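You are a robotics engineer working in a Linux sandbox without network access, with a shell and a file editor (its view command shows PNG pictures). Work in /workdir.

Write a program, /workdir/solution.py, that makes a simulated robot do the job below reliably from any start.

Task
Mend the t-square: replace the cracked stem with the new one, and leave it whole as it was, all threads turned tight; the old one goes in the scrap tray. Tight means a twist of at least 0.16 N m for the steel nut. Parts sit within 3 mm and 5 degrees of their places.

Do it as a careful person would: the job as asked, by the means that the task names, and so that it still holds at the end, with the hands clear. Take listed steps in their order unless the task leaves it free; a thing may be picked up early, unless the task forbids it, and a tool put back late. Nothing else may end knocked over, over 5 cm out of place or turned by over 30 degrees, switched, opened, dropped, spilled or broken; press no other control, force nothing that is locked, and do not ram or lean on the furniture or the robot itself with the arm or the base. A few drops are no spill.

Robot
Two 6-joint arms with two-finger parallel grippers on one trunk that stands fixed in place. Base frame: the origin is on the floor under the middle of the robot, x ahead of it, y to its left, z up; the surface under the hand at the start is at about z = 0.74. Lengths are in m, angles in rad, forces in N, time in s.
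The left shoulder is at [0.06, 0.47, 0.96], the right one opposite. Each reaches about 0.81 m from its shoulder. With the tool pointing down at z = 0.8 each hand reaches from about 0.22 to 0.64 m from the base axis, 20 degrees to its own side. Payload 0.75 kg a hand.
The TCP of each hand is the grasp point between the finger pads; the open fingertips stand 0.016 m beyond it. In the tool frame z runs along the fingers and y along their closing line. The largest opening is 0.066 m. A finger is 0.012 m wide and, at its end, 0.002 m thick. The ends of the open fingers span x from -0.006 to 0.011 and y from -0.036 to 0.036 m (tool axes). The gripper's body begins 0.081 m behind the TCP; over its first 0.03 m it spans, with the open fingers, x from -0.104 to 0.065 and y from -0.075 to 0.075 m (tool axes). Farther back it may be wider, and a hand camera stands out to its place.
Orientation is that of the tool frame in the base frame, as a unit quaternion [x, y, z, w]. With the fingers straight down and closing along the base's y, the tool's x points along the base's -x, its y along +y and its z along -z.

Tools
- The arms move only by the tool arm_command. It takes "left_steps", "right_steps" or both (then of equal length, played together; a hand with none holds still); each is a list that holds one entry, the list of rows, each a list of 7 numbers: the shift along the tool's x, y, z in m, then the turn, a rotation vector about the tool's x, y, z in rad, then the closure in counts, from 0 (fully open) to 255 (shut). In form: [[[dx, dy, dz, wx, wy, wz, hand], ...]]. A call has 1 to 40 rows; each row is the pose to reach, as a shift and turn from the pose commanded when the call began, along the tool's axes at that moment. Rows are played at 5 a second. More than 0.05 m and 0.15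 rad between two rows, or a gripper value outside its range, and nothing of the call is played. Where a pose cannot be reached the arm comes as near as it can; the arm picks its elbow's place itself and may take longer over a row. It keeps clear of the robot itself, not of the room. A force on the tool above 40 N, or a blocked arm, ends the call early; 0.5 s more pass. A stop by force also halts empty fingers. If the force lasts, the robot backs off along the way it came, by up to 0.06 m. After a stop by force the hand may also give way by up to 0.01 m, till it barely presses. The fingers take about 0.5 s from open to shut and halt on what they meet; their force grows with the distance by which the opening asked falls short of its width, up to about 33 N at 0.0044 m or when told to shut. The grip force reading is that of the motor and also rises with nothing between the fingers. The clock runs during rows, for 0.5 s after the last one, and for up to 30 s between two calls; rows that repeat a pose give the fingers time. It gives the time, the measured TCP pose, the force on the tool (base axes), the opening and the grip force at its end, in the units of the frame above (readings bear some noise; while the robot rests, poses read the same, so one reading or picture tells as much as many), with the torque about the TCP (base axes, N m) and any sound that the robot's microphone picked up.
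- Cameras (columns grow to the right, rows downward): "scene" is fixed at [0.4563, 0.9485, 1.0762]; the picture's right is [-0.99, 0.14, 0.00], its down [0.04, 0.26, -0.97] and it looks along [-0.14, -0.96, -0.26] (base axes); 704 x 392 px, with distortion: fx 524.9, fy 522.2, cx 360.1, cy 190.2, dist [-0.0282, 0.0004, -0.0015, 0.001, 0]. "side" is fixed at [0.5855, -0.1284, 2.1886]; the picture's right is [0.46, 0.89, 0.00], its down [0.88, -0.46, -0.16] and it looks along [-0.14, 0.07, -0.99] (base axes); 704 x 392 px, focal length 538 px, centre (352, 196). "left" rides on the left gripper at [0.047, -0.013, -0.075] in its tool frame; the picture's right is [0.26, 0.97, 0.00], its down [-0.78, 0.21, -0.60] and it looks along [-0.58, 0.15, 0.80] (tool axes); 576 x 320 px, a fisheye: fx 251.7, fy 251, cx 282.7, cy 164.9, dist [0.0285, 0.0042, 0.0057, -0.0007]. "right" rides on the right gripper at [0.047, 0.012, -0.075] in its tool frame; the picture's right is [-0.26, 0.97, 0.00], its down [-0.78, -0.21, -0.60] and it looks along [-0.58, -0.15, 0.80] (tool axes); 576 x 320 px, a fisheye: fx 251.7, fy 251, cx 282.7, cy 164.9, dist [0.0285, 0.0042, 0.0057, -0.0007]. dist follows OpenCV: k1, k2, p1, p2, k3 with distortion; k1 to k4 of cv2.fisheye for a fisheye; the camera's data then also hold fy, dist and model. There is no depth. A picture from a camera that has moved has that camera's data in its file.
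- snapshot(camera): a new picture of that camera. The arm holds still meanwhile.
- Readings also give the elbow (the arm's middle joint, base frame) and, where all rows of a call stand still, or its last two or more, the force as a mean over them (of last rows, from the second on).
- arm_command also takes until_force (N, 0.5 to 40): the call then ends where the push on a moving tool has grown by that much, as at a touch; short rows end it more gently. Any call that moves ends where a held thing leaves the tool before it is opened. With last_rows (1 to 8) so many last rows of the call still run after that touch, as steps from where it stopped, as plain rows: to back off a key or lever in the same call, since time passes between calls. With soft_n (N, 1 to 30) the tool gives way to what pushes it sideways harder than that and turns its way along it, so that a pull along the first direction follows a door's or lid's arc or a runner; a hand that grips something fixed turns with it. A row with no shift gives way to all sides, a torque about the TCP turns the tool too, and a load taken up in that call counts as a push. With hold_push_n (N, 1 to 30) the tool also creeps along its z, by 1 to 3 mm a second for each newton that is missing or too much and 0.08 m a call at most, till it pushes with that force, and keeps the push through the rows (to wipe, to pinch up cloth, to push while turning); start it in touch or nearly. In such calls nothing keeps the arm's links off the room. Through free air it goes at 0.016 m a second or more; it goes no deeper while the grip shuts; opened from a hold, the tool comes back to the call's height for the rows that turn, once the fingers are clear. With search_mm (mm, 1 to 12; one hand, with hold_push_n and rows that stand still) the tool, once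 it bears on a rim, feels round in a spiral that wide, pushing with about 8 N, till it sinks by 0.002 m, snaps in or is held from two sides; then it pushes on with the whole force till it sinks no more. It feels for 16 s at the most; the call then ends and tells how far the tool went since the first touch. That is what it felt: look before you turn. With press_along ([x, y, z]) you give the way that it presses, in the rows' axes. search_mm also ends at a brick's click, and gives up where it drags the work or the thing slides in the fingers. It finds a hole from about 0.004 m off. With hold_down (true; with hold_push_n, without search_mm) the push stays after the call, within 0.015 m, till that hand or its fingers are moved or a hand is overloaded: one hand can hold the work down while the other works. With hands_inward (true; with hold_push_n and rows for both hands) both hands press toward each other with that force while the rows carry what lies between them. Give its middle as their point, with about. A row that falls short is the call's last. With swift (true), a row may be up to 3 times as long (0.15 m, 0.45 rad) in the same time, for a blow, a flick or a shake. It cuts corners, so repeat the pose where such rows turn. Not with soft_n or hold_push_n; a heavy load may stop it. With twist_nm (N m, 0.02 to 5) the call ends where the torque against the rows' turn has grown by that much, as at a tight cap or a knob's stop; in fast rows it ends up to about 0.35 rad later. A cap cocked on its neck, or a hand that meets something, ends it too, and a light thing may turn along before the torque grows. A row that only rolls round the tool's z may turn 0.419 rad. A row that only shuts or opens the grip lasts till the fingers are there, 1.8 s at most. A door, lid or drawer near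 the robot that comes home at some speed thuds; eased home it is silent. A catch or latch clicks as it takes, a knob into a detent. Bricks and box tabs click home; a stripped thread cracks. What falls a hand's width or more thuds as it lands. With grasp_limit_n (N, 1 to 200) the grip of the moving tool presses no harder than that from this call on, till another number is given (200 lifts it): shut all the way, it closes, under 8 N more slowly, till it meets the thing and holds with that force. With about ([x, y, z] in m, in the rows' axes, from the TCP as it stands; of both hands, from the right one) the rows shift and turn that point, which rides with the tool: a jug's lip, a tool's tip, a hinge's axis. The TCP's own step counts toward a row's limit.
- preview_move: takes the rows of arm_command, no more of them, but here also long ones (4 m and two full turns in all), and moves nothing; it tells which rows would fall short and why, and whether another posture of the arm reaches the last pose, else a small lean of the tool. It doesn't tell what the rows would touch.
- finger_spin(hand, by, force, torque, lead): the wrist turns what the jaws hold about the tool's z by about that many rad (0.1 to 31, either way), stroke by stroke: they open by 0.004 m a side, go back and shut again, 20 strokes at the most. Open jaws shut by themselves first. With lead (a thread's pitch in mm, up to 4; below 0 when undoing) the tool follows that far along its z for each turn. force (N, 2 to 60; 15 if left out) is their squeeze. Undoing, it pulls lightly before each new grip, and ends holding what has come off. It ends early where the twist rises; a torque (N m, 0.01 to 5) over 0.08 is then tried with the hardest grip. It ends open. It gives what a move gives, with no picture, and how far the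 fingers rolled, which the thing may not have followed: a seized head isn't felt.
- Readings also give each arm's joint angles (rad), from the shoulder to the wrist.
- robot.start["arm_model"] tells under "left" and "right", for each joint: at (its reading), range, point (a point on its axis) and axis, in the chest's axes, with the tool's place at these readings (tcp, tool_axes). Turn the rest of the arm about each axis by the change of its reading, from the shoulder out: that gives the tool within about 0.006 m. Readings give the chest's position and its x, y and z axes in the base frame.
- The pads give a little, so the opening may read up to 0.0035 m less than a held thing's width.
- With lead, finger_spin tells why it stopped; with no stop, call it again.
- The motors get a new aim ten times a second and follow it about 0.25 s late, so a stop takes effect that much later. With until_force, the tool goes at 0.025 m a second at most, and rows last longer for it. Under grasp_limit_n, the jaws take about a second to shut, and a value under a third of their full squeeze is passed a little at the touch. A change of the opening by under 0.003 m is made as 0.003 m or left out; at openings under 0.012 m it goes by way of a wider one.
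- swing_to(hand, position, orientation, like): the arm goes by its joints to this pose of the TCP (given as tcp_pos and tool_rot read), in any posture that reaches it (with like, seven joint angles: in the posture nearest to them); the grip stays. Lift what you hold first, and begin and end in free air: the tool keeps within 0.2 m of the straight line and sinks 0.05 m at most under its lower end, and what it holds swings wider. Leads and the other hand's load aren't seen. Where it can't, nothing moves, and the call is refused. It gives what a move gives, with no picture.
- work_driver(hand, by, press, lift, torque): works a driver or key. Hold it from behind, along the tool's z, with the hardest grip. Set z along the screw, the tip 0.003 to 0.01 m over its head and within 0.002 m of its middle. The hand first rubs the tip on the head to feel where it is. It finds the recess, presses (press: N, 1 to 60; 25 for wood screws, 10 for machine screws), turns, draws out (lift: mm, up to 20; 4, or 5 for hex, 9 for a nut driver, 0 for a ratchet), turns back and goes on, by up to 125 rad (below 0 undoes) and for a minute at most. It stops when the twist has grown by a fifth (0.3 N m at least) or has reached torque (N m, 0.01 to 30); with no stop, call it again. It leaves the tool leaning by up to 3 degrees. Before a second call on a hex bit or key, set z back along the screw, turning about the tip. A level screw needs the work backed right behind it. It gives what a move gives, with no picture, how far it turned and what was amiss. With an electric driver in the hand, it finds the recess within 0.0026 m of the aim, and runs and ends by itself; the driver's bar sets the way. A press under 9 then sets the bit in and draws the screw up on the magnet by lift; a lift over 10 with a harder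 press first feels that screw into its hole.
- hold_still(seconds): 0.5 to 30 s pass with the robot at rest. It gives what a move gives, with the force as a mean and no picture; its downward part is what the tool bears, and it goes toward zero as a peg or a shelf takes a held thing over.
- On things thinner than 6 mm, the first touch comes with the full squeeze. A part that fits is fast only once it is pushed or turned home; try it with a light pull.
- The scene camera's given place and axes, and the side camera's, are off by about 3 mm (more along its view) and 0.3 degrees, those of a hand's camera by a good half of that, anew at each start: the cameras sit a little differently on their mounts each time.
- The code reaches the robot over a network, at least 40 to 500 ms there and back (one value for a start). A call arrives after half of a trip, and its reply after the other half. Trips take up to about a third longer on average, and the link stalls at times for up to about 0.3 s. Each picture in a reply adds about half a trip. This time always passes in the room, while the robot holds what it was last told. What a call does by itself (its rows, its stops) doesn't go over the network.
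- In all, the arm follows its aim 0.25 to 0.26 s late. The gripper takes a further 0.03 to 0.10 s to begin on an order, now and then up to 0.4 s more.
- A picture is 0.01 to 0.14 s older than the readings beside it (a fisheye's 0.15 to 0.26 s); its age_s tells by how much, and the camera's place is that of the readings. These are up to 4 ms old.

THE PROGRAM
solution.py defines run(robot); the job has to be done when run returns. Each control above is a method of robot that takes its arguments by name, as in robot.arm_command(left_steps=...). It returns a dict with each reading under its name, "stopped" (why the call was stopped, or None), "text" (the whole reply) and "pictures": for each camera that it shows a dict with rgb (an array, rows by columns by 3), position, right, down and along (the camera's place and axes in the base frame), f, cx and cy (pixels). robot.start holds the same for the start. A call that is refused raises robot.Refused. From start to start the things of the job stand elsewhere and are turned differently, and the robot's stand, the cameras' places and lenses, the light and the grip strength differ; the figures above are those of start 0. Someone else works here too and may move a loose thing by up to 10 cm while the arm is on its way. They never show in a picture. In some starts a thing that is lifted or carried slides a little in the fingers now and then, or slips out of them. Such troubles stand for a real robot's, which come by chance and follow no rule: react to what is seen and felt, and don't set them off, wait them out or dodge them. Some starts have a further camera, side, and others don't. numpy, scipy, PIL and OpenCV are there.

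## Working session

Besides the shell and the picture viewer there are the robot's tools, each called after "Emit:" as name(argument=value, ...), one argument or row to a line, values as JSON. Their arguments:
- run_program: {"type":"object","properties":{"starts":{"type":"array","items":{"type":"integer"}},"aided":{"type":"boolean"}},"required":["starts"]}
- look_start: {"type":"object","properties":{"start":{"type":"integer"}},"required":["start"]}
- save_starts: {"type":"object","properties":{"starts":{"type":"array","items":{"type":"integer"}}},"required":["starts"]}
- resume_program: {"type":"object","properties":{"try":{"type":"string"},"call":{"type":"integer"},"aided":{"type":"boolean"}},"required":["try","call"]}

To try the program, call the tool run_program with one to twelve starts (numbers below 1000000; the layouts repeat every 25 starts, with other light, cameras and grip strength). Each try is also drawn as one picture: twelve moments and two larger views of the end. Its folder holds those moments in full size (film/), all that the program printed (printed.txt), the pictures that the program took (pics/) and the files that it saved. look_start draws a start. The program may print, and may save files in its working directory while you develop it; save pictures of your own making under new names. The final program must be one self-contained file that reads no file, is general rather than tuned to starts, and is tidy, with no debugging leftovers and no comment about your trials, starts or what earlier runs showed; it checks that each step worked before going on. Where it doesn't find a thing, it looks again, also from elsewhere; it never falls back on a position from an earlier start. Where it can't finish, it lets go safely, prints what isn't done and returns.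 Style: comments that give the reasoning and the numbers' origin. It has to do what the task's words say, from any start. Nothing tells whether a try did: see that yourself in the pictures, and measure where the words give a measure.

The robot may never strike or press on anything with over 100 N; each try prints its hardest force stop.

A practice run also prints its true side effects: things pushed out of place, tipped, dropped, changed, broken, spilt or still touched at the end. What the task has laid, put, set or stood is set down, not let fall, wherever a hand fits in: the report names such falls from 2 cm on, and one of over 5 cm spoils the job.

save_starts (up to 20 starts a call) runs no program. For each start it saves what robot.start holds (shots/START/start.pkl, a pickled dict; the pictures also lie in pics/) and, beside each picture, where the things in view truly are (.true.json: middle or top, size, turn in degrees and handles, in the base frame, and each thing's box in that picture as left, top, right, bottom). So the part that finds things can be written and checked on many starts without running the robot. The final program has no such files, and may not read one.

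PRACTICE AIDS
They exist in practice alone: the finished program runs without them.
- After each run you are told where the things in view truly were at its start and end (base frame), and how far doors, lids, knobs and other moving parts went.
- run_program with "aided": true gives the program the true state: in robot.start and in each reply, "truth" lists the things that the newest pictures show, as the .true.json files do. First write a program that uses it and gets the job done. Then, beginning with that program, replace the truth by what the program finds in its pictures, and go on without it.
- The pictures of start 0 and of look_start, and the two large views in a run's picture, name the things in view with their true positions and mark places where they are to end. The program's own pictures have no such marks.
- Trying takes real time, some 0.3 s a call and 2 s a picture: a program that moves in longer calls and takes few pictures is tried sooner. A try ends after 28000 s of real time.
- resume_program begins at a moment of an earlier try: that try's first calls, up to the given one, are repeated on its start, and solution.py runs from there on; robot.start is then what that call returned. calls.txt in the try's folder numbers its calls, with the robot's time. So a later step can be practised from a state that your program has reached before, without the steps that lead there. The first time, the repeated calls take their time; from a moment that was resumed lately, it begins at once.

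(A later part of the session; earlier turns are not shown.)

```bash
cd /workdir; cat parts/80_job.py
```

```text
# ---------------------------------------------------------------- the job

class Job(Hands):
    THREAD = 6 * MM  # a nut rises this far before it is free, 1 mm a turn
    TRIES = 8

    def __init__(self, robot):
        super().__init__(robot)
        self.slid = pose()  # how far the jig has been drawn from where it stood

    # ---- getting ready

    def survey(self):
        """Finds jig, tray and board, and where the mat is bare."""
        for arm in (self.right, self.left):
            arm.go(pose((0.34, np.sign(arm.chain.shoulder[1]) * 0.23, MAT + 0.28), downward(0)))
        for thing, y in ((self.jig, 0.05), (self.tray, 0.3), (self.board, -0.35)):
            if not thing.known:
                self.find(thing, (0.45, y))
        # Once both hands have seen the jig, each knows where the other is.
        middle = apply(self.where(self.jig), (0.14, 0, 0))
        for point in ((middle[0] - 0.05, min(middle[1], -0.12)), (0.36, 0.35), (0.36, 0.1)):
            view = self.look_out([[*point, MAT]], 0.24)
            if view:
                self.look(view, self.jig)
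                self.chart(view)
        self.stand_by(self.right)

    def put_off(self, item):
        """A fallen nut that is not found or got at may lie under the old stem; it waits till that is gone."""
        return (item in self.nuts and item.missed > 1 and item.undone > self.THREAD
                and self.old.holder is not self.tray)

    def find_all(self):
        for item in self.things + self.parts:
            if item is self.head and item.lost:  # it is looked for around its blocks before it is needed
                item.holder, item.place, item.lost = self.jig, item.home, False
            if (item.lost if item in self.parts else not item.known) and not self.put_off(item):
                self.find(item)

    def in_reach(self, jig, spare):
        """Whether the left hand gets to both nuts upright, as it must to turn them."""
        places = [apply(jig, nut.home[:3, 3] + UP * up) for nut in self.nuts for up in (0.02, 0.05)]
        return all(self.left.reaches(pose(place, downward(0)), spare) for place in places)

    def bring_jig_near(self):
        """Draws the jig nearer if a nut is out of reach, by the least that will do."""
        jig = self.where(self.jig)
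        if self.in_reach(jig, self.SPARE):
            return
        # Drawn sideways at its head, a plate turns about a point 0.7 of its length away.
        pivot = pose((0.21, 0, 0))
        moves = product(np.arange(-24, 25, 2) * DEG, np.arange(-0.1, 0.101, 0.01), np.arange(-0.06, 0.061, 0.01))
        rim = Shape([box(-47, 327, -102, 102, 0, 1, "plate")]).points  # the plate and 12 mm around it
        for yaw, x, y in sorted(moves, key=lambda move: np.hypot(0.21 * move[0], 2 * np.hypot(*move[1:]))):
            halfway, goal = (jig @ pivot @ flat_pose(s * x, s * y, 0, s * yaw) @ inverse(pivot) for s in (0.5, 1))
            if (self.in_reach(goal, 3 * self.SPARE)
                    and not any(self.height_at(apply(T, rim))[1].any() for T in (halfway, goal))):
                return self.slide_jig(goal)
        raise Setback("the nuts are out of reach")

    def slide_jig(self, goal):
        """Takes the jig by the two stop blocks at the near end of the head and slides it along the mat."""
        arm, jig = self.left, self.jig
        for part in self.held_by(arm):
            self.set_aside(arm, part)
        goal = inverse(self.where(jig)) @ goal
        grips = [pinch((0, side * 0.058, PLATE_TOP + 4 * MM), -side * np.pi / 2, lean * DEG, 1.5 * MM)
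                 for lean in (0, 10, 20, 30, 40) for side in (-1, 1)]
        ends = [raised(self.where(jig) @ T, up) for T in (pose(), goal) for up in (0, 0.07)]
        grip = next((grip for spare in (self.SPARE, 0) for grip in grips
                     if all(arm.reaches(T @ grip, spare) for T in ends)), None)
        if grip is None:
            raise Setback("the setting jig is out of reach")
        self.travel(arm, raised(self.where(jig) @ grip, 0.035))
        arm.jaws(OPENING)
        for _ in range(2):
            self.check(arm, jig)
            arm.go(self.where(jig) @ grip, speed=0.04)
        arm.settle(self.where(jig) @ grip)
        arm.jaws(0)
        if abs(arm.opening - 0.053) > 0.003:  # the blocks' outer faces are 54 mm apart
            raise Setback("the fingers did not get hold of the setting jig")
        self.check(arm, jig)
        goal, beyond = self.where(jig) @ goal, np.zeros(6)
        for tries in range(5):
            before = self.where(jig)
            hold = inverse(before) @ arm.tool
            way = gap(arm.tool, goal @ hold)
            note("slide", way[:2] * 1e3, way[5] / DEG, arm.reply["left_force"], arm.reply["left_ft_torque"], tr("setting jig"))  # DEV
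            if np.linalg.norm(way[:2]) < 2 * MM and abs(way[5]) < 1.5 * DEG:
                break
            # The drag holds the soft joints back, so what they fell short is added to the aim.
            beyond += way * [1, 1, 0, 0, 0, 0.3] * (tries > 0)
            arm.go(shifted(goal @ hold, np.clip(beyond, -0.015, 0.015)), speed=0.025, free=False)
            self.map.move(jig, arm.tool @ inverse(hold))
            self.map.loosen(jig, 3 * MM, 2 * DEG)
            self.check(arm, jig)
            self.slid = self.where(jig) @ inverse(before) @ self.slid
        arm.jaws(OPENING)
        arm.rise(0.04, speed=0.06)
        self.map.loosen(jig, 1 * MM, 1 * DEG)
        self.check(arm, jig)

    def put_jig_back(self):
        if np.abs(self.slid - pose()).max() > 0:
            self.slide_jig(inverse(self.slid) @ self.where(self.jig))

    # ---- the nuts

    def put_by(self, nut):
        """Stands a loose nut upright on a free spot; one that has toppled, in up to three goes."""
        arm = self.left
        for _ in range(4):
            self.take(arm, nut)
            if arm.upright:
                arm.wind(0)
            self.set_aside(arm, nut)
            if not nut.lost:
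                return
            self.find(nut)
        raise Setback(f"the {nut.name} cannot be stood up")

    def over_nut(self, nut):
        """The left hand upright around a nut, facing as it does now."""
        return pose(self.where(nut)[:3, 3] + UP * self.NUT_GRIP, downward(heading(self.left.tool)))

    def grip_on_stud(self, nut, start, inset=0.0):
        """Winds the open hand to `start` and takes a nut on its stud. Gives its rise over the seat.

        With `inset` the nut comes that much nearer to the pads' middle, off the wrist's axis.
        """
        def over():
            return self.over_nut(nut) @ pose((-inset, 0, 0))

        arm = self.left
        if np.linalg.norm((over() - arm.tool)[:3, 3]) > 0.008 or not arm.upright:
            self.travel(arm, raised(self.where(nut) @ self.nut_grips(nut)[0], 0.025))
        arm.jaws(NUT_WIDTH + 0.02)
        # As the wrist winds back, the fingertips sweep over the strip.
        clearance = arm.tool[2, 3] - TIP - MAT - NUT_SEAT
        if clearance < 4 * MM:
            arm.rise(6 * MM - clearance, speed=0.04)
        arm.wind(start)
        if (arm.tool - over())[2, 3] > 0.012:
            self.check(arm, self.jig)
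            arm.go(raised(over(), 2 * MM), speed=0.04)
        nut.sure = False
        self.map.loosen(self.jig, 0.7 * MM, 0.3 * DEG)  # turning a nut may shift the jig a little
        if not self.see(self.check(arm, self.jig), nut, leeway((0.3, 0.3, 1), 0.3)):
            raise self.lose(nut)
        rise = float(np.clip((nut.place - nut.home)[2, 3], 0, self.THREAD))
        nut.place = raised(nut.home, rise)
        for _ in range(3):
            arm.settle(over())
            rep(arm, "grip", self.where(nut))  # DEV
            # The head lies loose between low blocks, and a hand that crept upward would lift it out.
            self.shut_on(arm, nut, press=4 * MM)
            # The pads end 4 mm beside the TCP, and near their edge they would squeeze the nut out.
            across, _, down = (inverse(arm.tool) @ over())[:3, 3]
            note("shut", across * 1e3, down * 1e3, arm.reply["left_force"], arm.lag[BIG].ravel() * 1e3)  # DEV
            if abs(across) < 1.7 * MM and down < 3 * MM:
                return rise
            arm.jaws(NUT_WIDTH + 0.02)
        raise Setback(f"the fingers do not get a good hold of the {nut.name}")

    def wandered(self, start, across, up):
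        """Whether the left hand has moved from a pose, as it does when its pads slip round a nut."""
        way = (self.left.tool - start)[:3, 3]
        return np.linalg.norm(way[:2]) > across or way[2] > up

    def stroke(self, angle, pieces, last=False, **options):
        """Turns the held nut, the hand's place being checked after each piece. False if the twist ended it.

        In the `last` stroke the nut comes free, and then the hand may well move off with it.
        """
        arm, start = self.left, self.left.tool
        try:
            for _ in range(pieces):
                free = arm.roll(angle / pieces, **options)
                if self.wandered(start, 4.5 * MM, 3.5 * MM) and not last or not self.holds(arm, self.nuts[0]):
                    raise Setback("the pads have wandered off the nut")
            return free
        except Setback:
            self.press_down()
            raise

    def press_down(self):
        """Presses the square down by its stem, in case its head has been rocked up between the blocks."""
        arm, T = self.left, self.where(self.jig) @ self.old.home @ self.head_grips()[0]
        arm.jaws(NUT_WIDTH + 0.02)
        self.travel(arm, raised(T, 0.05))
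        arm.jaws(0)
        arm.go(raised(T, -3 * MM), speed=0.03, free=False)  # 10 mm into the stem: about 10 N
        rep(arm, "seat head", self.where(self.jig)); note(tr("walnut square head", "setting jig"))  # DEV
        arm.rise(0.06, speed=0.08)
        self.map.loosen(self.jig, 4 * MM, 2 * DEG)

    def twists(self, nut, step):
        """Grips a nut anew and turns it by small steps, yielding the twist that each takes.

        It goes 0.7 rad at most: 0.2 to take up the give, and a twelfth of a turn. The nut lies
        nearer to the pads' middle for this, where they hold a high twist best.
        """
        arm, sense = self.left, np.sign(step)
        self.grip_on_stud(nut, -0.3 * sense, inset=2 * MM)
        start = arm.tool
        for _ in range(round(0.7 / abs(step))):
            arm.roll(step)
            yield sense * arm.reply["left_ft_torque"][2]
            if self.wandered(start, 2.5 * MM, 1.5 * MM):
                break

    def loosen(self, nut):
        """Breaks a tight nut loose: till little more is felt than the wrist's own 0.04 N m."""
        for _ in range(4):
            twists = list(self.twists(nut, -0.1))
            note("loosen", np.array(twists), tr("steel nut"))  # DEV
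            if len(twists) > 4 and np.mean(twists[-3:]) < 0.1:
                break

    def remove_nut(self, nut):
        arm, stroke = self.left, STROKE / (2 * np.pi) * MM
        if nut.on_studs and not nut.undone:
            self.loosen(nut)
        for _ in range(14):
            if not nut.on_studs:
                break
            rise = self.grip_on_stud(nut, STROKE / 2)
            # The turns count only as far as the pictures show that the nut has followed.
            undone = min(nut.undone, rise + MM) + stroke
            last = undone > self.THREAD + 0.3 * MM
            self.stroke(-STROKE, 3, last)
            nut.place, nut.undone = raised(nut.home, min(rise + stroke, self.THREAD)), undone
            note("undo", rise * 1e3, nut.undone * 1e3, tr("steel nut"))  # DEV
            if last:
                self.take_over(arm, nut, inverse(self.where(nut)) @ self.over_nut(nut))
        else:
            raise Setback(f"the {nut.name} does not come off")
        if not self.put_off(nut):
            self.put_by(nut)

    def fit_nut(self, nut):
        arm = self.left
        if not nut.on_studs:
            self.take(arm, nut)
            if -nut.place[2, 2] < np.cos(8 * DEG):  # askew in the fingers, it could not be turned
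                self.put_by(nut)
                self.take(arm, nut)
            self.put_on(arm, nut, NUT_SEAT + self.THREAD)
        for _ in range(14):
            rise = self.grip_on_stud(nut, -STROKE / 2)
            # The stop on twist comes late in fast rows, so the last turns are made at half speed.
            free = self.stroke(STROKE, 1, rate=0.4 if rise > 1.8 * MM else 0.2, twist_nm=0.1)
            turned = arm.rolled + STROKE / 2
            rise -= turned / (2 * np.pi) * MM
            nut.place = raised(nut.home, max(rise, 0))
            rep(arm, "stroke to %.2f" % (rise * 1e3), self.where(self.jig)); note(tr("steel nut"))  # DEV
            if not free and rise > 2 * MM:
                arm.roll(-min(turned + 0.2, STROKE))  # it binds well above its seat: ease it back
            elif not free and self.tighten(nut):
                break
        else:
            raise Setback(f"the {nut.name} did not come tight")
        arm.jaws(NUT_WIDTH + 0.012)
        arm.rise(0.03, speed=0.08)
        self.confirm(nut, 4 * MM)  # its height shows less well from here than it did between the fingers

    def tighten(self, nut):
        """Turns a seated nut on in small steps; True if it took more than the 0.16 N m asked for.

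        The reading holds about 0.04 N m of the wrist's own friction and 0.025 of noise, so the
        mean of two should reach 0.28. A weak gripper slips before that, with a peak each time the
        pads ride over one of the nut's twelve corners; then two fresh grips have to reach 0.21.
        """
        peaks = []
        for _ in range(4):
            twists = [0.0]
            for twist in self.twists(nut, 0.05):
                twists.append(twist)
                if np.mean(twists[-2:]) > 0.28:
                    break
            peaks.append(np.convolve(twists, [0.5, 0.5]).max())
            note("tighten", np.array(twists), tr("steel nut"))  # DEV
            if peaks[-1] > 0.28 or sum(peak > 0.21 for peak in peaks) >= 2:
                return True
            if peaks[-1] < 0.14:  # it is not on its seat after all
                break
        return False

    def confirm(self, part, within):
        """Makes sure by a picture that a part sits down on its seat."""
        if not self.see(self.check(self.left, self.jig), part, leeway((0.5, 0.5, 2), (2, 1, 0.5))):
            raise self.lose(part)
        note("confirm", part.name, (part.place - part.home)[:3, 3] * 1e3)  # DEV
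        off = (part.place - part.home)[:3, 3]
        if max(np.linalg.norm(off[:2]), off[2]) > within:
            raise Setback(f"the {part.name} is not down on its seat")
        part.place, part.sure = part.home, True

    # ---- strip and stems

    def remove_strip(self):
        self.take(self.left, self.strip)
        self.set_aside(self.left, self.strip)

    def fit_strip(self):
        self.take(self.left, self.strip)
        if abs(self.strip.place[0, 3]) > 0.014 or self.strip.place[0, 2] > 0.15:  # held too far off for the studs
            self.remove_strip()
            self.take(self.left, self.strip)
        self.put_on(self.left, self.strip, STRIP_SEAT)
        self.left.rise(0.035, speed=0.08)
        self.confirm(self.strip, 2.5 * MM)

    def in_tray(self, part):
        """Whether all of a part lies between the tray's walls, and well below their rim."""
        return (np.abs(apply(inverse(self.where(self.tray)), self.outline(part))) < [0.182, 0.067, 0.02]).all()

    def scrap_old_stem(self):
        arm, stem = self.left, self.old
        if stem.missed > 1 and stem.holder is not arm and self.in_tray(stem):
            return self.hand_to(stem, self.tray)  # it has slipped in, out of the fingers' reach
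        # The tail points away from the robot, and the stem's middle goes to the tray's.
        way = 0 if np.cos(yaw_of(self.where(self.tray))) > 0 else np.pi
        place = flat_pose(0, 0, TRAY_FLOOR, way) @ pose((-0.134, 0, 0))
        self.take(arm, stem, self.head_grips() + self.fallen_grips(arm, stem, 0, self.where(self.tray) @ place))
        self.lay_stem(arm, stem, self.tray, place, 5 * MM)  # the fingertips stand out below the stem
        if not self.in_tray(stem):
            raise Setback("the cracked stem does not lie inside the scrap tray")

    def head_in_place(self):
        """Whether the head still lies between its blocks. On top of one it is 8 mm higher there.

        Resting on an end block alone it may pass, and is eased home as the stem goes on.
        """
        head = self.head
        if head.holder is self.left:
            return False
        head.sure = False
        view = self.look_out(self.outline(head), 0.1)
        if view and self.look(view, self.jig):
            self.see(view, head, leeway(1.5, (1, 3, 1), HEAD.middle), (3, 6))
        home = apply(self.where(self.jig) @ head.home, HEAD.points)
        S = inverse(self.where(self.jig) @ head.home) @ self.where(head); note("HEAD", "%.1f" % (np.linalg.norm(self.outline(head) - home, axis=1).max() * 1e3), S[:3, 3] * 1e3, turn_of(S[:3, :3]) / DEG)  # DEV
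        head.flat = head.sure = np.linalg.norm(self.outline(head) - home, axis=1).max() < 5 * MM
        if head.sure:
            head.holder, head.place = self.jig, head.home
        return head.sure

    def reseat_head(self):
        """A stem that binds on the studs as it is drawn off may lift the head out of the jig."""
        for _ in range(4):
            if self.head_in_place():
                return
            self.take(self.left, self.head)
            self.put_on(self.left, self.head, PLATE_TOP)
        raise Setback("the head does not go back between its blocks")

    def hand_over(self):
        """The right hand fetches the new stem by its tail and holds it out for the left."""
        left, right, stem = self.left, self.right, self.new
        if stem.holder is not right and self.choose(right, stem, self.tail_grips()) is None:
            # It has fallen so that its tail cannot be had, and first goes back on its board.
            place = pose(UP * BOARD_SEAT)
            self.stand_by(left)
            self.take(right, stem, self.fallen_grips(right, stem, np.pi, self.where(self.board) @ place))
            self.lay_stem(right, stem, self.board, place, 1 * MM)
        grip = self.head_grips()[0]
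        meeting = flat_pose(0.42, 0.15, MAT + 0.07, -np.pi / 2)  # both arms reach it with room to spare
        self.travel(left, pose((0, 0.08, 0.08)) @ meeting @ grip)
        left.jaws(OPENING)
        self.take(right, stem, self.tail_grips())
        right.go(meeting @ inverse(stem.place))
        self.see_held(self.snap(right), stem)
        place = stem.place
        for height, shift, angle in ((0.05, 8, 3), (0.02, 2, 1), (0, 1, 1)):
            T = raised(self.where(stem) @ grip, height)
            left.go(T, speed=0.08 if height else 0.04)
            if not self.see(self.snap(left), stem, leeway(shift, angle, (0.08, 0, 0))):
                stem.place = place
                raise Setback("the left hand does not see the new stem")
        left.settle(self.where(stem) @ grip)
        self.shut_on(left, stem)
        self.take_over(left, stem, grip)
        right.jaws(OPENING)
        right.rise(0.04, speed=0.15)
        self.stand_by(right)

    def fit_new_stem(self):
        arm, stem = self.left, self.new
        for nut in self.nuts:
            if not nut.sure:
                self.put_by(nut)
        if stem.holder is not arm and not stem.on_studs:
            self.reseat_head()
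        if stem.holder is self.right or stem.holder is not arm and self.choose(arm, stem, self.head_grips()) is None:
            self.hand_over()
        self.take(arm, stem)
        self.put_on(arm, stem, STEM_SEAT)
        arm.rise(0.045, speed=0.08)
        self.confirm(stem, 2.5 * MM)

    # ---- the whole

    def steps(self):
        first, second = self.nuts
        return [("take off the first nut", lambda: self.remove_nut(first)),
                ("take off the second nut", lambda: self.remove_nut(second)),
                ("take off the clamp strip", self.remove_strip),
                ("lay the cracked stem in the scrap tray", self.scrap_old_stem),
                ("fit the new stem", self.fit_new_stem),
                ("fit the clamp strip", self.fit_strip),
                ("screw the first nut tight", lambda: self.fit_nut(first)),
                ("screw the second nut tight", lambda: self.fit_nut(second))]

    def attempt(self, *actions):
        """Does some actions in a row, and all of them again after a setback. True once they are done."""
        for tries in range(self.TRIES):
            try:
                if tries:
                    self.recover()
                for action in actions:
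                    action()
                return True
            except (Setback, self.robot.Refused, np.linalg.LinAlgError) as setback:
                print(f"setback: {setback}")
                note("SETBACK", setback)  # DEV
        return False

    def let_go(self):
        """Sets down whatever is still held, and takes both hands away."""
        for arm in (self.left, self.right):
            for part in self.held_by(arm):
                self.lay_down(arm, part)
            self.stand_by(arm)
            arm.jaws(OPENING)

    def work(self):
        undone = self.steps()
        resumed = hasattr(self, "step"); undone = undone[getattr(self, "step", 0):]  # DEV
        if resumed: self.survey = lambda: None  # DEV
        if self.attempt(self.survey):
            self.__dict__.pop("survey", None); self.step = 8 - len(undone); checkpoint(self, "s%d" % self.step)  # DEV
            while undone and self.attempt(self.find_all, self.bring_jig_near, undone[0][1]):
                undone.pop(0)
                self.step = 8 - len(undone); checkpoint(self, "s%d" % self.step)  # DEV
        missing = [name for name, _ in undone]
        if not self.attempt(self.let_go if undone else self.find_all, self.put_jig_back):
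            missing.append("put the setting jig back")
        if not self.attempt(self.let_go):
            missing.append("take the hands away")
        print("not done: " + "; ".join(missing) if missing else "the t-square is mended")


def run(robot):
    Job(robot).work()
```

```bash
cd /workdir; cat parts/20_models.py parts/50_world.py; cat fuzz.py
```

```text
# ---------------------------------------------------------------- shapes of the things

# Colours in full light. Only their ratios count, so exposure and colour cast drop out.
COLOURS = {
    "mat": (127, 156, 130), "plate": (205, 205, 205), "board": (180, 184, 180),
    "maple": (235, 200, 150), "ebony": (55, 50, 48), "walnut": (115, 75, 55),
    "block": (220, 180, 115), "strip": (50, 50, 52), "steel": (190, 190, 185),
    "collar": (180, 180, 175), "brass": (215, 180, 100), "hole": (30, 25, 20), "tray": (200, 70, 65),
}
LOG_COLOUR = {name: np.log(np.array(rgb, float)) for name, rgb in COLOURS.items()}
SIDE_SHADE = np.log(0.65)  # the lamps hang overhead, so upright faces are the darker ones


class Prism:
    """An upright convex prism; outline (counter-clockwise) and heights are given in mm."""

    def __init__(self, outline, low, high, material, pitch=4.0):
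        self.outline = np.array(outline, float) * MM
        self.low, self.high, self.material, self.pitch = low * MM, high * MM, material, pitch * MM

    def planes(self):
        along = np.roll(self.outline, -1, 0) - self.outline
        normal = unit(np.c_[along[:, 1], -along[:, 0], np.zeros(len(along))])
        offset = (normal[:, :2] * self.outline).sum(1)
        return np.vstack([normal, UP, -UP]), np.r_[offset, self.high, -self.low]

    def rims(self):
        """Points and tangents along the upper and the lower rim."""
        points, tangents = [], []
        for a, b in zip(self.outline, np.roll(self.outline, -1, 0)):
            length = np.linalg.norm(b - a)
            count = max(1, int(round(length / max(self.pitch, length / 40))))
            for share in (np.arange(count) + 0.5) / count:
                for z in (self.high, self.low) if self.high - self.low > MM else (self.high,):
                    points.append(np.r_[a + share * (b - a), z])
                    tangents.append(np.r_[(b - a) / length, 0])
            if self.material == "steel":  # a nut may be seen from the side, where its flanks are its outline
                points += [np.r_[a, z] for z in np.linspace(self.low, self.high, 5)[1:-1]]
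                tangents += [UP] * 3
        return np.array(points), np.array(tangents)


def box(x0, x1, y0, y1, low, high, material, pitch=4.0):
    x0, x1 = sorted((x0, x1))
    y0, y1 = sorted((y0, y1))
    return Prism([(x0, y0), (x1, y0), (x1, y1), (x0, y1)], low, high, material, pitch)


def disc(x, y, radius, low, high, material, sides=24):
    a = np.arange(sides) * 2 * np.pi / sides
    r = radius / np.cos(np.pi / sides)
    return Prism(np.c_[x + r * np.cos(a), y + r * np.sin(a)], low, high, material)


class Shape:
    """A rigid thing made of prisms, with points along its rims to look for in pictures."""

    def __init__(self, prisms):
        self.prisms = prisms
        self.planes = [p.planes() for p in prisms]
        rims = [p.rims() for p in prisms]
        self.points = np.vstack([r[0] for r in rims])
        self.tangents = np.vstack([r[1] for r in rims])
        self.owner = np.concatenate([np.full(len(r[0]), k) for k, r in enumerate(rims)])

    def hit(self, T, rays):
        """Distance and log colour at which the camera's rays meet this shape, posed at T."""
        eye, rays = inverse(T)[:3, 3], rays @ T[:3, :3]
        depth, colour = np.full(len(rays), np.inf), np.zeros((len(rays), 3))
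        which = np.full(len(rays), -1)
        for k, (normal, offset) in enumerate(self.planes):
            rate = rays @ normal.T + 1e-12
            t = (offset - normal @ eye) / rate
            entries = np.where(rate < 0, t, -np.inf)
            enter, leave = entries.max(1), np.where(rate > 0, t, np.inf).min(1)
            first = (enter < leave) & (enter > 0) & (enter < depth)
            upright = entries[first].argmax(1) < len(offset) - 2
            depth[first], which[first] = enter[first], k
            colour[first] = LOG_COLOUR[self.prisms[k].material] + SIDE_SHADE * upright[:, None]
        return depth, colour, which

    @cached_property
    def middle(self):
        return (self.points.min(0) + self.points.max(0)) / 2

    @cached_property
    def skin(self):
        """Points all over top and underside, too close together for a stud to fit between them."""
        lines = [np.arange(a.min() + 2 * MM, a.max() - MM, 4 * MM) for a in self.points.T[:2]]
        grid, points = np.stack(np.meshgrid(*lines, [0.0]), -1).reshape(-1, 3), []
        for eye in (100 * UP, -100 * UP):
            depth = self.hit(pose(-eye), unit(grid - eye))[0]
            points.append(eye + depth[depth < np.inf, None] * unit(grid - eye)[depth < np.inf])
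        return np.vstack(points)


def pair(make):
    return make(1) + make(-1)


def hole(x, y, radius, top, sides=16):
    return disc(x, y, radius, top - 0.1, top + 0.02, "hole", sides)


def rounded_bar(radius, reach, low, high, material):
    a = np.linspace(0, np.pi, 9)
    end = np.c_[radius * np.cos(a), reach + radius * np.sin(a)]
    return Prism(np.vstack([end, -end]), low, high, material, pitch=2.5)


# The parts' sizes in mm, measured in close pictures. The jig's frame has its origin on the mat
# under the middle of the two studs, x along the stem toward its tail, z up. The parts have
# theirs in their lower faces, at the middle of their holes or studs.
STUD_Y, STUD_TOP, BLOCK_TOP, PLATE_TOP = 32 * MM, 51 * MM, 22 * MM, 14 * MM
STEM_SEAT, STRIP_SEAT, NUT_SEAT = 28 * MM, 33 * MM, 41 * MM
BOARD_SEAT, TRAY_FLOOR = 20 * MM, 4 * MM
HEAD_WIDTH, STEM_WIDTH, STRIP_WIDTH, NUT_WIDTH = 36 * MM, 44 * MM, 24 * MM, 23 * MM
STEM_HEIGHT = 5 * MM
JIG = Shape(
    [box(-35, 315, -90, 90, 0, 14, "plate"), box(245, 265, -30, 30, 14, 28, "block")]
    + pair(lambda s: [box(-14, 14, s * 75.5, s * 84, 14, 22, "block"),
                      box(18.4, 27, s * 44, s * 72, 14, 22, "block"),
                      box(-27, -18.4, s * 44, s * 72, 14, 22, "block")]))
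HEAD = Shape([box(-18, 18, -75, 75, 0, 13.3, "walnut")] + pair(lambda s: [disc(0, s * 32, 3, 14, 36.7, "brass", 12)]))
STEM = Shape(
    [Prism([(-18, -46), (18, -46), (36, -22), (36, 22), (18, 46), (-18, 46)], 0, 5, "maple"),
     box(36, 286, -19.2, 19.2, 0, 5, "maple"), hole(268, 0, 3.5, 5)]
    + pair(lambda s: [box(36, 281, s * 19.2, s * 22, 0, 5, "ebony"), hole(0, s * 32, 3.3, 5)]))
STRIP = Shape([rounded_bar(12, 35, 0, 8, "strip")] + pair(lambda s: [hole(0, s * 32, 3.3, 8)]))
TRAY = Shape([box(-182, 182, -67, 67, 0, 4, "tray")]
             + pair(lambda s: [box(-185, 185, s * 67, s * 70, 0, 30, "tray"),
                               box(s * 182, s * 185, -70, 70, 0, 30, "tray")]))
BOARD = Shape([box(-26, 294, -55, 55, 0, 8, "board"), box(29, 39, -32, 32, 8, 20, "block"),
               box(229, 239, -32, 32, 8, 20, "block")])
NUT = Shape([disc(0, 0, 12.1, 4, 12.5, "steel", 36), hole(0, 0, 3.2, 12.5, 20),  # the knurled ring
             disc(0, 0, 6.9, 0, 4, "collar", 16), hole(0, 0, 3.2, 0.08, 20)])

# Straight stretches of the +y finger's outline in the tool frame, shut (mm): two ends, a point
# inside the finger, and how many points to look at. Triangulated from the jaws' known travel.
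FINGER_LINES = [((-2.64, 0.3, 14), (-25.02, 6.45, -48), (8, 4, -20), 20),
                ((8.4, 3.23, 15), (15.02, 17.31, -18), (3, 3, 0), 14),
                ((6, 0, 16.87), (-2, 0, 16.28), (3, 2, 10), 5),
                ((24.26, 13, -43), (25.03, 22, -43), (20, 17, -50), 5)]
# Corners of a finger's blade and of its knuckle, for the part of the picture that they hide.
FINGER_HULLS = [[(8.4, 0, 17), (8.4, 3.3, 17), (-2.6, 0, 16.5), (-25, 6, -48), (19, 26, -38),
                 (-15, 27, -55), (19, 5, -38)],
                [(-25, 6, -48), (0, 5, -75), (17, 27, -75), (25, 27, -53), (25, 26, -42),
                 (25, 7, -45), (19, 26, -38), (-15, 27, -55)]]
TIP = 16 * MM  # the fingertips stand this far beyond the TCP


# ---------------------------------------------------------------- what is where

MAT = 0.74


class Thing:
    """Something that stands on the mat; its x, y and yaw are part of the map."""

    def __init__(self, name, shape, index):
        self.name, self.shape, self.span = name, shape, slice(index, index + 3)
        self.known, self.missed = False, 0


class Map:
    """A Kalman filter over both arms' joint offsets and the things' places.

    A picture shows only how a thing lies to the camera. But things lie level at known heights,
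    which gives the hand's true lean and height, and the arm's travel between pictures sorts
    out the rest.
    """

    def __init__(self, arms):
        self.arms = arms
        self.spans = {arm: slice(6 * k, 6 * k + 6) for k, arm in enumerate(arms)}
        self.state = np.zeros(6 * len(arms))
        self.covariance = np.zeros((len(self.state),) * 2)
        self.last = {arm: arm.read for arm in arms}
        for arm in arms:
            self.doubt(arm, 5 * MM, 3.5 * DEG, MIDDLING)  # "some millimetres and mostly 2 to 6 degrees"

    def add(self, name, shape):
        thing = Thing(name, shape, len(self.state))
        self.state = np.r_[self.state, 0, 0, 0]
        self.covariance = np.pad(self.covariance, (0, 3))
        return thing

    def pose(self, thing):
        x, y, yaw = self.state[thing.span]
        return flat_pose(x, y, MAT, yaw)

    def move(self, thing, T):
        self.state[thing.span] = T[0, 3], T[1, 3], yaw_of(T)

    def loosen(self, thing, shift, angle):
        self.covariance[thing.span, thing.span] += np.diag([shift, shift, angle]) ** 2

    def doubt(self, arm, shift, angle, q):
        """Lets the arm's offsets be off by as much more as moves its tool that far in posture q."""
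        J = arm.true_pose(q)[1]
        back = np.linalg.solve(J.T @ J + 1e-3 * np.eye(6), J.T)
        self.covariance[self.spans[arm], self.spans[arm]] += back @ spread(shift, angle) @ back.T

    def drift(self, arm):
        """Sag and backlash change with posture: by about 2 % of the way, and with the wrist's turn."""
        moved = gap(self.last[arm], arm.read)
        way, turned = np.linalg.norm(moved[:3]), np.linalg.norm(moved[3:])
        self.last[arm] = arm.read
        self.doubt(arm, min(0.25 * MM + 0.02 * way + 0.6 * MM * turned, 4 * MM),
                   min(0.1 * DEG + 3 * DEG * way + 0.2 * DEG * turned, 1.0 * DEG), arm.q)

    def expect(self, arm, thing):
        """The thing's pose in camera axes, how the state moves it, and its covariance."""
        (tool, J), T = arm.true_pose(arm.q), self.pose(thing)
        camera = arm.mount @ inverse(tool)
        H = np.zeros((6, len(self.state)))
        H[:, self.spans[arm]] = -carry_over(camera @ pose(tool[:3, 3])) @ J
        H[:, thing.span] = carry_over(camera @ pose(T[:3, 3]))[:, [0, 1, 5]]
        return camera @ T, H, H @ self.covariance @ H.T

    def sighted(self, arm, thing, T):
        """Sets a thing's place anew, known to 8 mm and 3 degrees along the camera's line of sight."""
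        self.move(thing, T)
        self.covariance[thing.span, :] = self.covariance[:, thing.span] = 0
        self.loosen(thing, 0.3, 1.0)
        seen, H, _ = self.expect(arm, thing)
        own = inverse(seen @ pose(thing.shape.points.mean(0)))
        x, y, z = own[:3, 3]
        H = np.array([[1, 0, -x / z, 0, 0, 0], [0, 1, -y / z, 0, 0, 0], [0, 0, 0, 0, 0, 1]]) @ carry_over(own) @ H
        shared = H @ self.covariance
        self.covariance -= shared.T @ np.linalg.solve(shared @ H.T + np.diag([8 * MM, 8 * MM, 3 * DEG]) ** 2, shared)

    def correct(self, arm, thing, found):
        expected, H, prior = self.expect(arm, thing)
        step = step_of(found.T @ inverse(expected))
        if step @ np.linalg.solve(prior, step) > 8**2:  # it has moved, or a picture has misled the map
            self.loosen(thing, 15 * MM, 2 * DEG)
            self.doubt(arm, 3 * MM, 1.5 * DEG, arm.q)
            _, H, prior = self.expect(arm, thing)
            note("SURPRISE", thing.name)  # DEV
        gain = self.covariance @ H.T @ np.linalg.inv(prior)
        self.state = self.state + gain @ step
        self.covariance = self.covariance - gain @ (prior - found.covariance) @ gain.T
        self.covariance = (self.covariance + self.covariance.T) / 2
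        for each in self.arms:
            each.offset = self.state[self.spans[each]].copy()
from dry import *
import collections
class Fz(Dry):
    def find_part(s,part,near):
        # a nut let go on its side ends flat, one way up or the other
        T=s.where(part); mid=apply(T,NUT.middle); R=np.eye(3) if T[2,2]>0 else turn((np.pi,0,0))
        T=pose(mid,R)@pose(-NUT.middle); part.place=raised(T,-s.gaps(part,T).min()); part.lost=False; part.flat=True; s.info.append('F'); return True
    def shove(s,p,w): s.info.append('SHOVE'); raise StopIteration
def scene(s,rng):
    tr=truth(s)
    if len(tr)<3: tr={**truth(1),**tr}
    r=Fake(s); j=Fz(r,tr)
    with contextlib.redirect_stdout(io.StringIO()):
        j.survey(); j.bring_jig_near()
    return r,j
def drop(j,nut,rng):
    nut.holder=None; nut.on_studs=False; nut.sure=False; nut.undone=.007; nut.missed=0; nut.lost=False
    while True:
        kind=rng.choice(['edge','up','down']); R=turn(UP*rng.uniform(0,6.28))@turn(({'edge':np.pi/2,'up':0,'down':np.pi}[kind],0,0))
        xy=rng.normal(0,.05,2)+[.02,0]; T=j.where(j.jig)@pose((*xy,.1),R)@pose(-NUT.middle)
        g=j.gaps(nut,T)+0; skin=apply(T,NUT.skin); h=j.height_at(skin,[nut])[0]
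        if np.ptp(h)<MM and T[0,3]>.32: break
    nut.place=raised(T,-g.min()); nut.flat=kind!='edge'; return kind,np.round(xy*1e3),round(h[0]*1e3)
if __name__=='__main__':
  import copy
  tally=collections.Counter()
  for s in range(int(sys.argv[1]),int(sys.argv[2])):
    rng=np.random.default_rng(s); r,j=scene(s,rng)
    j.old.holder,j.old.place=j.tray,pose((-.134,0,.004)); j.new.holder,j.new.place=j.jig,j.new.home
    j.nuts[1].place=pose((.1,.06,.014))
    for k in range(int(sys.argv[3])):
        j.info=[]; j.arcs=[]; nut=j.nuts[0]; d=drop(j,nut,rng); j.tray_pushed=False
        j.travel(j.left,pose((.4,.15,MAT+.1),downward(0))); res='ok'
        try:
            j.take(j.left,nut)
            if -nut.place[2,2]<np.cos(8*DEG): j.put_by(nut); j.take(j.left,nut)
            j.put_on(j.left,nut,NUT_SEAT+j.THREAD)
        except StopIteration: res='shove'
        except (Setback,r.Refused) as e: res=str(e)[:40]
        tally[d[0],res,bool(j.arcs)]+=1
        if res not in('ok','shove'): print(s,k,d,res,j.info,flush=True)
  for k,v in sorted(tally.items()): print(k,v)
```

```bash
cd /workdir; cat parts/40_arm.py
```

```text
# ---------------------------------------------------------------- the arms

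class Setback(Exception):
    """A step did not go as it should; the text says how. It is looked at anew and tried again."""


MOVING = [0, 1, 3, 4, 5, 6]  # the third of the seven joints read is fixed
BIG, WRIST = slice(0, 3), slice(3, 6)
MIDDLING = np.array([0.0, 0.5, 1.4, 0.0, 1.25, 0.0])  # a posture at half reach, hand down
OPENING = 0.066
# The fingertips and the front of the gripper's body, in tool axes.
HAND_CORNERS = [(0, 0, TIP)] + [(x, y, -0.081) for x in (-0.104, 0.065) for y in (-0.075, 0.075)]
STROKE = 5.8  # the last joint has a range of 6.1 rad


def downward(yaw):
    """Fingers straight down, the side away from the camera (the tool's -x) facing `yaw`."""
    return turn(UP * yaw) @ np.diag([-1.0, 1.0, -1.0])


def heading(T):
    return np.arctan2(-T[1, 0], -T[0, 0])


def raised(T, height):
    return pose(UP * height) @ T


class Chain:
    """The arm's kinematics, from the axes that the robot gives at the start."""

    def __init__(self, model, chest):
        self.zero = np.array(model["at"])[MOVING]
        self.low, self.high = np.array(model["range"])[MOVING].T
        self.low[4] = 0.2  # a straight wrist would have to whirl round to follow a line
        self.points = np.array(model["point"])[MOVING] + chest
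        self.axes = unit(np.array(model["axis"])[MOVING])
        self.tool = pose(np.array(model["tcp"]) + chest,
                         Rotation.from_matrix(np.array(model["tool_axes"]).T).as_matrix())
        self.shoulder = self.points[1]
        self.roll_sense = float(np.sign(self.axes[5] @ self.tool[:3, 2]))

    def forward(self, q, jacobian=False):
        T, lines = np.eye(4), []
        for point, axis, R in zip(self.points, self.axes, turn(self.axes * (q - self.zero)[:, None])):
            lines.append((apply(T, point), T[:3, :3] @ axis))
            T = T @ about(point, R)
        T = T @ self.tool
        if not jacobian:
            return T
        points, axes = np.array(lines).transpose(1, 0, 2)
        return T, np.c_[np.cross(axes, T[:3, 3] - points), axes].T

    def solve(self, target, q):
        """Joint angles for a pose, near q; None if the arm does not get there."""
        q = np.array(q, float)
        for _ in range(40):
            T, J = self.forward(q, True)
            miss = gap(T, target)
            if np.abs(miss).max() < 1e-6:
                return q
            step = np.linalg.solve(J.T @ J + 1e-7 * np.eye(6), J.T @ miss)
            q += step * min(1, 0.4 / np.abs(step).max())
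            q[2] = max(q[2], self.low[2] + 0.02)  # the elbow stays up
        return None

    def allows(self, q, margin=0.04):
        return q is not None and (q > self.low + margin).all() and (q < self.high - margin).all()


def gap(a, b):
    """Shift and turn, in base axes, from pose a to pose b."""
    return np.r_[b[:3, 3] - a[:3, 3], turn_of(b[:3, :3] @ a[:3, :3].T)]


def shifted(T, step):
    step = np.r_[step, np.zeros(6)][:6]
    return pose(T[:3, 3] + step[:3], turn(step[3:]) @ T[:3, :3])


class Arm:
    """One arm, commanded in true poses of its TCP.

    Three things stand between a command and the fingertips. The joints hang below their command
    by a `sag`. Friction lets the big ones trail it by a further `play`, against the way they go;
    the light wrist joints only scatter by about 3 mrad. Both are learnt from every free move and
    added to the commands. And each joint reads off by an `offset` of up to some degrees, which is
    kept up to date from the hand camera's pictures.
    """

    SCATTER = 3e-3

    def __init__(self, robot, side):
        self.robot, self.side = robot, side
        self.chain = Chain(robot.start["arm_model"][side], np.array(robot.start["chest position"]))
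        self.offset = np.zeros(6)
        # For each joint a small Kalman filter over sag and play, begun with typical values in mrad.
        self.lag = np.c_[np.zeros(6), [2.5, 11, 6, 0, 0, 0]] * 1e-3
        self.lag_covariance = np.array([np.diag([10, play]) ** 2 for play in (1.5, 4, 3, 0, 0, 0)]) * 1e-6
        self.closure = 0.0
        self.take(robot.start)
        self.command = self.q.copy()
        self.eased = False  # the big joints are commanded to where they are
        self.mount = None  # the tool's pose in its camera's axes

    @property
    def sag(self):
        return self.lag[:, 0]

    def take(self, reply):
        """Notes a reply's readings. The TCP reads finer than the joints, so it refines them."""
        self.reply, side = reply, self.side
        q = np.array(reply[side + "_joint angles"])[MOVING]
        T, J = self.chain.forward(q, True)
        self.read = pose(reply[side + "_tcp_pos"], T[:3, :3])
        J = J[:3]
        self.q = q + J.T @ np.linalg.solve(J @ J.T + 0.02 * np.eye(3), self.read[:3, 3] - T[:3, 3])
        self.rest = self.read[:3, 3] - self.chain.forward(self.q)[:3, 3]
        self.opening = reply[side + "_gripper_width"]

    def bearing(self, T):
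        out = T[:2, 3] - self.chain.shoulder[:2]
        return np.arctan2(out[1], out[0])

    def true_pose(self, q):
        """Where the TCP truly is at these readings, and the Jacobian there."""
        T, J = self.chain.forward(q + self.offset, True)
        return shifted(T, self.rest), J

    @property
    def tool(self):
        return self.true_pose(self.q)[0]

    @property
    def aim(self):
        """The joints' angles without the wrist's scatter."""
        return np.r_[self.q[BIG], (self.command - self.sag)[WRIST]]

    def joints_at(self, T):
        """Joint angles for a true pose, the wrist within half a turn; None if out of reach."""
        chain, q = self.chain, MIDDLING.copy()
        q[0] = chain.zero[0] + wrap(self.bearing(T) - self.bearing(chain.tool)) * chain.axes[0, 2]
        q[5] = yaw_of(inverse(chain.forward(q)) @ T) * chain.roll_sense
        q = chain.solve(shifted(T, -self.rest), q)
        if q is not None:
            q -= self.offset
            q[5] = wrap(q[5])
        return q if chain.allows(q) else None

    def reaches(self, T, spare=0.0):
        """Whether the TCP gets to T, and by `spare` farther out, with some bend of the wrist to spare."""
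        out = turn(UP * self.bearing(T))[:, 0]
        postures = (self.joints_at(shifted(T, out * way)) for way in {spare, 0.0})
        return all(q is not None and q[4] > self.chain.low[4] + 0.1 for q in postures)

    def line(self, q, goal, speed):
        """Joint angles, one for each row, along a straight line from q to the joints `goal`."""
        a, b = self.chain.forward(q), self.chain.forward(goal)
        # The wrist cannot pass its stop, so the turn about the vertical follows the joints.
        axes = self.chain.axes
        spin = (goal[0] - q[0]) * np.sign(axes[0, 2]) + (goal[5] - q[5]) * np.sign(axes[5, 2])
        spin += wrap(yaw_of(b @ inverse(a)) - spin)
        rest = turn_of(turn(-UP * spin) @ b[:3, :3] @ a[:3, :3].T)
        count = int(np.ceil(max(np.linalg.norm(b[:3, 3] - a[:3, 3]) / (0.2 * speed),
                                (abs(spin) + np.linalg.norm(rest)) / 0.11, 1)))
        path = [q]
        for share in np.arange(1, count + 1) / count:
            T = pose(a[:3, 3] + share * (b[:3, 3] - a[:3, 3]),
                     turn(UP * spin * share) @ turn(rest * share) @ a[:3, :3])
            path.append(self.chain.solve(T, path[-1]))
            if not self.chain.allows(path[-1], 0.0):
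                return self.arc(q, goal, speed)
        return path[1:]

    def arc(self, q, goal, speed):
        """The joints' own way, for where the straight line would pass one of their stops.

        Where the fingertips or the hand's body would dip on it, the shoulder makes up for that.
        """
        def lowest(joints):
            return apply(self.chain.forward(joints), HAND_CORNERS)[:, 2].min()

        travel = np.abs(goal - q)
        path = np.linspace(q, goal, 2 + int(max(0.7 * travel[BIG].sum() / (0.2 * speed), travel.sum() / 0.09)))
        for joints, floor in zip(path, np.linspace(lowest(q), lowest(goal), len(path))):
            joints[1] += max(floor - lowest(joints), 0) / self.chain.forward(joints, True)[1][2, 1]
        return list(path[1:])

    def play_rows(self, rows, **options):
        """False if a stop that was asked for ended the rows; any other stop is a setback."""
        self.take(self.robot.arm_command(**{self.side + "_steps": [rows]}, **options))
        self.closure, stopped = rows[-1][6], self.reply["stopped"]
        if not stopped and "out of reach" not in self.reply["text"]:
            return True
        # The robot has changed the command by itself; the sag has to be learnt anew.
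        self.command, self.eased = self.q + self.sag, False
        self.lag_covariance[:, 0, 0] += 0.01**2
        if not options:
            raise Setback(f"the {self.side} arm did not get there ({stopped or 'out of reach'})")
        return False

    def send(self, commands):
        """Plays joint commands as rows."""
        while commands:
            origin = inverse(self.chain.forward(self.command))
            steps = [step_of(origin @ self.chain.forward(c)) for c in commands[:40]]
            # Rows turn from the call's first pose, so a call ends before half a turn is reached.
            count = min([k for k, step in enumerate(steps) if np.linalg.norm(step[3:]) > 2.8] + [len(steps)])
            self.play_rows([[*map(float, step), self.closure] for step in steps[:count]])
            self.command, commands = commands[count - 1].copy(), commands[count:]

    def follow(self, path, free=True):
        """Moves the joints along a path, each pushed through its play; `free` if nothing is touched."""
        commands, start, last, way = [self.command], self.aim, self.aim, np.zeros(6)
        for q in path:
            moving = np.abs(q - last) > 4e-4
            way, last = np.where(moving, np.sign(q - last), way), np.where(moving, q, last)
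            # The whole play would overshoot half of the time; a little less only falls short.
            command = np.where(moving, q + self.sag + 0.9 * way * self.lag[:, 1], commands[-1])
            # Where a joint turns back, the play may take a row past the 0.05 m and 0.15 rad allowed.
            step = gap(self.chain.forward(commands[-1]), self.chain.forward(command))
            if np.linalg.norm(step[:3]) > 0.047 or np.linalg.norm(step[3:]) > 0.14:
                commands.append((commands[-1] + command) / 2)
            commands.append(command)
        self.send(commands[1:] + commands[-1:])
        self.eased &= not way[BIG].any()
        self.learn(way, np.abs(last - start), free)

    def learn(self, way, travel, free):
        """Updates sag and play by where the joints have come to rest, each having gone its `way`."""
        for joint, (lag, P) in enumerate(zip(self.lag, self.lag_covariance)):
            big = joint < 3
            # Both change with the posture: by about 1.5 and 0.2 % of the joints' travel.
            change = np.array([0.015, 0.002]) * travel[BIG].max() if big else np.array([0.004 * travel.max(), 0])
            P += np.diag(change**2 + [1e-3**2, 0])
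            if free and (way[joint] or not big):
                H = np.array([1, way[joint]])
                gain = P @ H / (H @ P @ H + self.SCATTER**2)
                # A miss of more than 20 mrad comes from a touch rather than from the joint.
                lag += gain * np.clip(self.command[joint] - self.q[joint] - H @ lag, -0.02, 0.02)
                lag[1] = np.clip(lag[1], 0, 0.025)
                P -= np.outer(gain, H @ P)

    @property
    def easy(self):
        """The command under which the big joints neither press, nor spring back, nor creep."""
        return self.command if self.eased else np.r_[(self.q + self.sag)[BIG], self.command[WRIST]]

    def ease(self):
        before = self.q
        self.send([self.easy] * 2)
        self.eased, moved = True, self.q - before
        self.learn(np.sign(moved) * (np.abs(moved) > 1.5e-3), np.zeros(6), True)

    def go(self, *poses, speed=0.15, free=True):
        """Straight lines through true poses."""
        path, q = [], self.aim
        for T in poses:
            goal = self.joints_at(T)
            if goal is None:
                raise Setback(f"the {self.side} arm cannot reach {np.round(T[:3, 3], 3)}")
            path += self.line(q, goal, speed)
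            q = goal
        self.follow(path, free)

    def rise(self, height, speed):
        """Straight up from where the hand is; this works with the wrist wound to its end, too."""
        T, J = self.chain.forward(self.aim, True)
        goal = self.chain.solve(raised(T, height), self.aim)
        if not self.chain.allows(goal, 0.0):  # then the shoulder alone has to do
            goal = self.aim + np.eye(6)[1] * height / J[2, 1]
        self.follow(self.line(self.aim, goal, speed))

    def miss(self, T, point):
        """How far the aim is from putting a point of the tool where T has it, and the Jacobian."""
        aimed, J = self.true_pose(self.aim)
        J[:3] += np.cross(J[3:].T, aimed[:3, :3] @ point).T
        return gap(aimed @ pose(point), T @ pose(point)), J

    def settle(self, T, height=1.5 * MM, lean=0.8 * DEG, point=(0, 0, 0)):
        """Brings a point of the tool where T has it: to within `height`, and exactly across."""
        for tries in range(10):
            miss, J = self.miss(T, point)
            slack = 1 + tries / 9
            # The big joints stick and jump by millimetres, so as few of them are moved as will do.
            for joints, axes in (([3, 4, 5], [0, 1, 5]), ([1, 3, 4, 5], [0, 1, 2, 5]), (range(6), range(6))):
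                step = np.zeros(6)
                step[joints] = np.linalg.solve(J[np.ix_(axes, joints)], miss[axes])
                rest = miss - J @ step
                if abs(rest[2]) < slack * height and np.linalg.norm(rest[3:5]) < slack * lean:
                    break
            if not step[BIG].any() and not self.eased:
                self.ease()  # they may give a little at this, which the wrist then makes up for
            elif step[BIG].any() or np.abs(step).max() > slack * 2e-3:
                count = int(np.abs(step).max() / 0.03) + 1
                self.follow([self.aim + step * (k + 1) / count for k in range(count)])
            else:
                break

    def feel_down(self, T, point, depth, stir=0.0):
        """Lowers a point of the tool through where T has it, and `depth` farther.

        Only the shoulder lowers, so the point runs on a known arc however that joint sticks,
        and the wrist is set for the arc to pass through the place. With `stir`, the wrist then
        circles that wide around it.
        """
        miss, J = self.miss(T, point)
        joints, axes = [1, 3, 4, 5], [0, 1, 2, 5]
        solve = np.zeros((6, 4))
        solve[joints] = np.linalg.inv(J[np.ix_(axes, joints)])
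        start, contact = self.aim, self.aim + solve @ miss[axes]
        last = max(contact[1] - depth / J[2, 1], start[1] + 1e-3)
        path = []
        for k, shoulder in enumerate(np.linspace(start[1], last, 24 if stir else 8)):
            radius, phase = stir * min(1, (k + 1) / 14), k * np.pi / 3.5
            path.append(contact + solve @ [radius * np.cos(phase), radius * np.sin(phase), 0,
                                           radius / 0.1 * np.sin(0.4 * phase)])
            path[-1][1] = shoulder
        path.append(np.r_[contact[0], last, contact[2:]])
        self.follow(path, free=False)

    def roll(self, angle, rate=0.4, **options):
        """Turns the last joint alone: by `angle` about the tool's z, `rate` rad a row."""
        count = max(1, int(np.ceil(abs(angle) / rate)))
        rows = [[0, 0, 0, 0, 0, float(angle * k / count), self.closure] for k in range(1, count + 1)]
        if not self.play_rows(rows, **options):
            return False
        self.command[5] += angle * self.chain.roll_sense
        self.lag_covariance[WRIST, 0, 0] += (0.004 * wrap(angle)) ** 2
        return True

    def wind(self, to):
        """Rolls the tool to an angle, counted about its z from the middle of the wrist's range."""
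        if abs(to - self.rolled) > 0.05:
            self.roll(to - self.rolled)

    @property
    def upright(self):
        return self.tool[2, 2] < -np.cos(4 * DEG)

    @property
    def rolled(self):
        return self.q[5] * self.chain.roll_sense

    def jaws(self, opening, press=0.0):
        """Opens or shuts the fingers to a width, the arm standing still.

        The big joints are eased first, or the hand would press on what it takes and spring back
        from what it lets go. Afterwards the command sinks by `press`; the soft joints make
        about 1 N of each mm.
        """
        easy = self.easy
        last = easy - np.linalg.solve(self.chain.forward(easy, True)[1], np.r_[UP * press, 0, 0, 0])
        origin = inverse(self.chain.forward(self.command))
        closure = float(np.clip(255 * (1 - opening / OPENING), 0, 255))
        self.play_rows([[*map(float, step_of(origin @ self.chain.forward(q))), hand]
                        for q, hand in ((easy, self.closure), (easy, closure), (last, closure))])
        self.command, self.eased = last, not press
```

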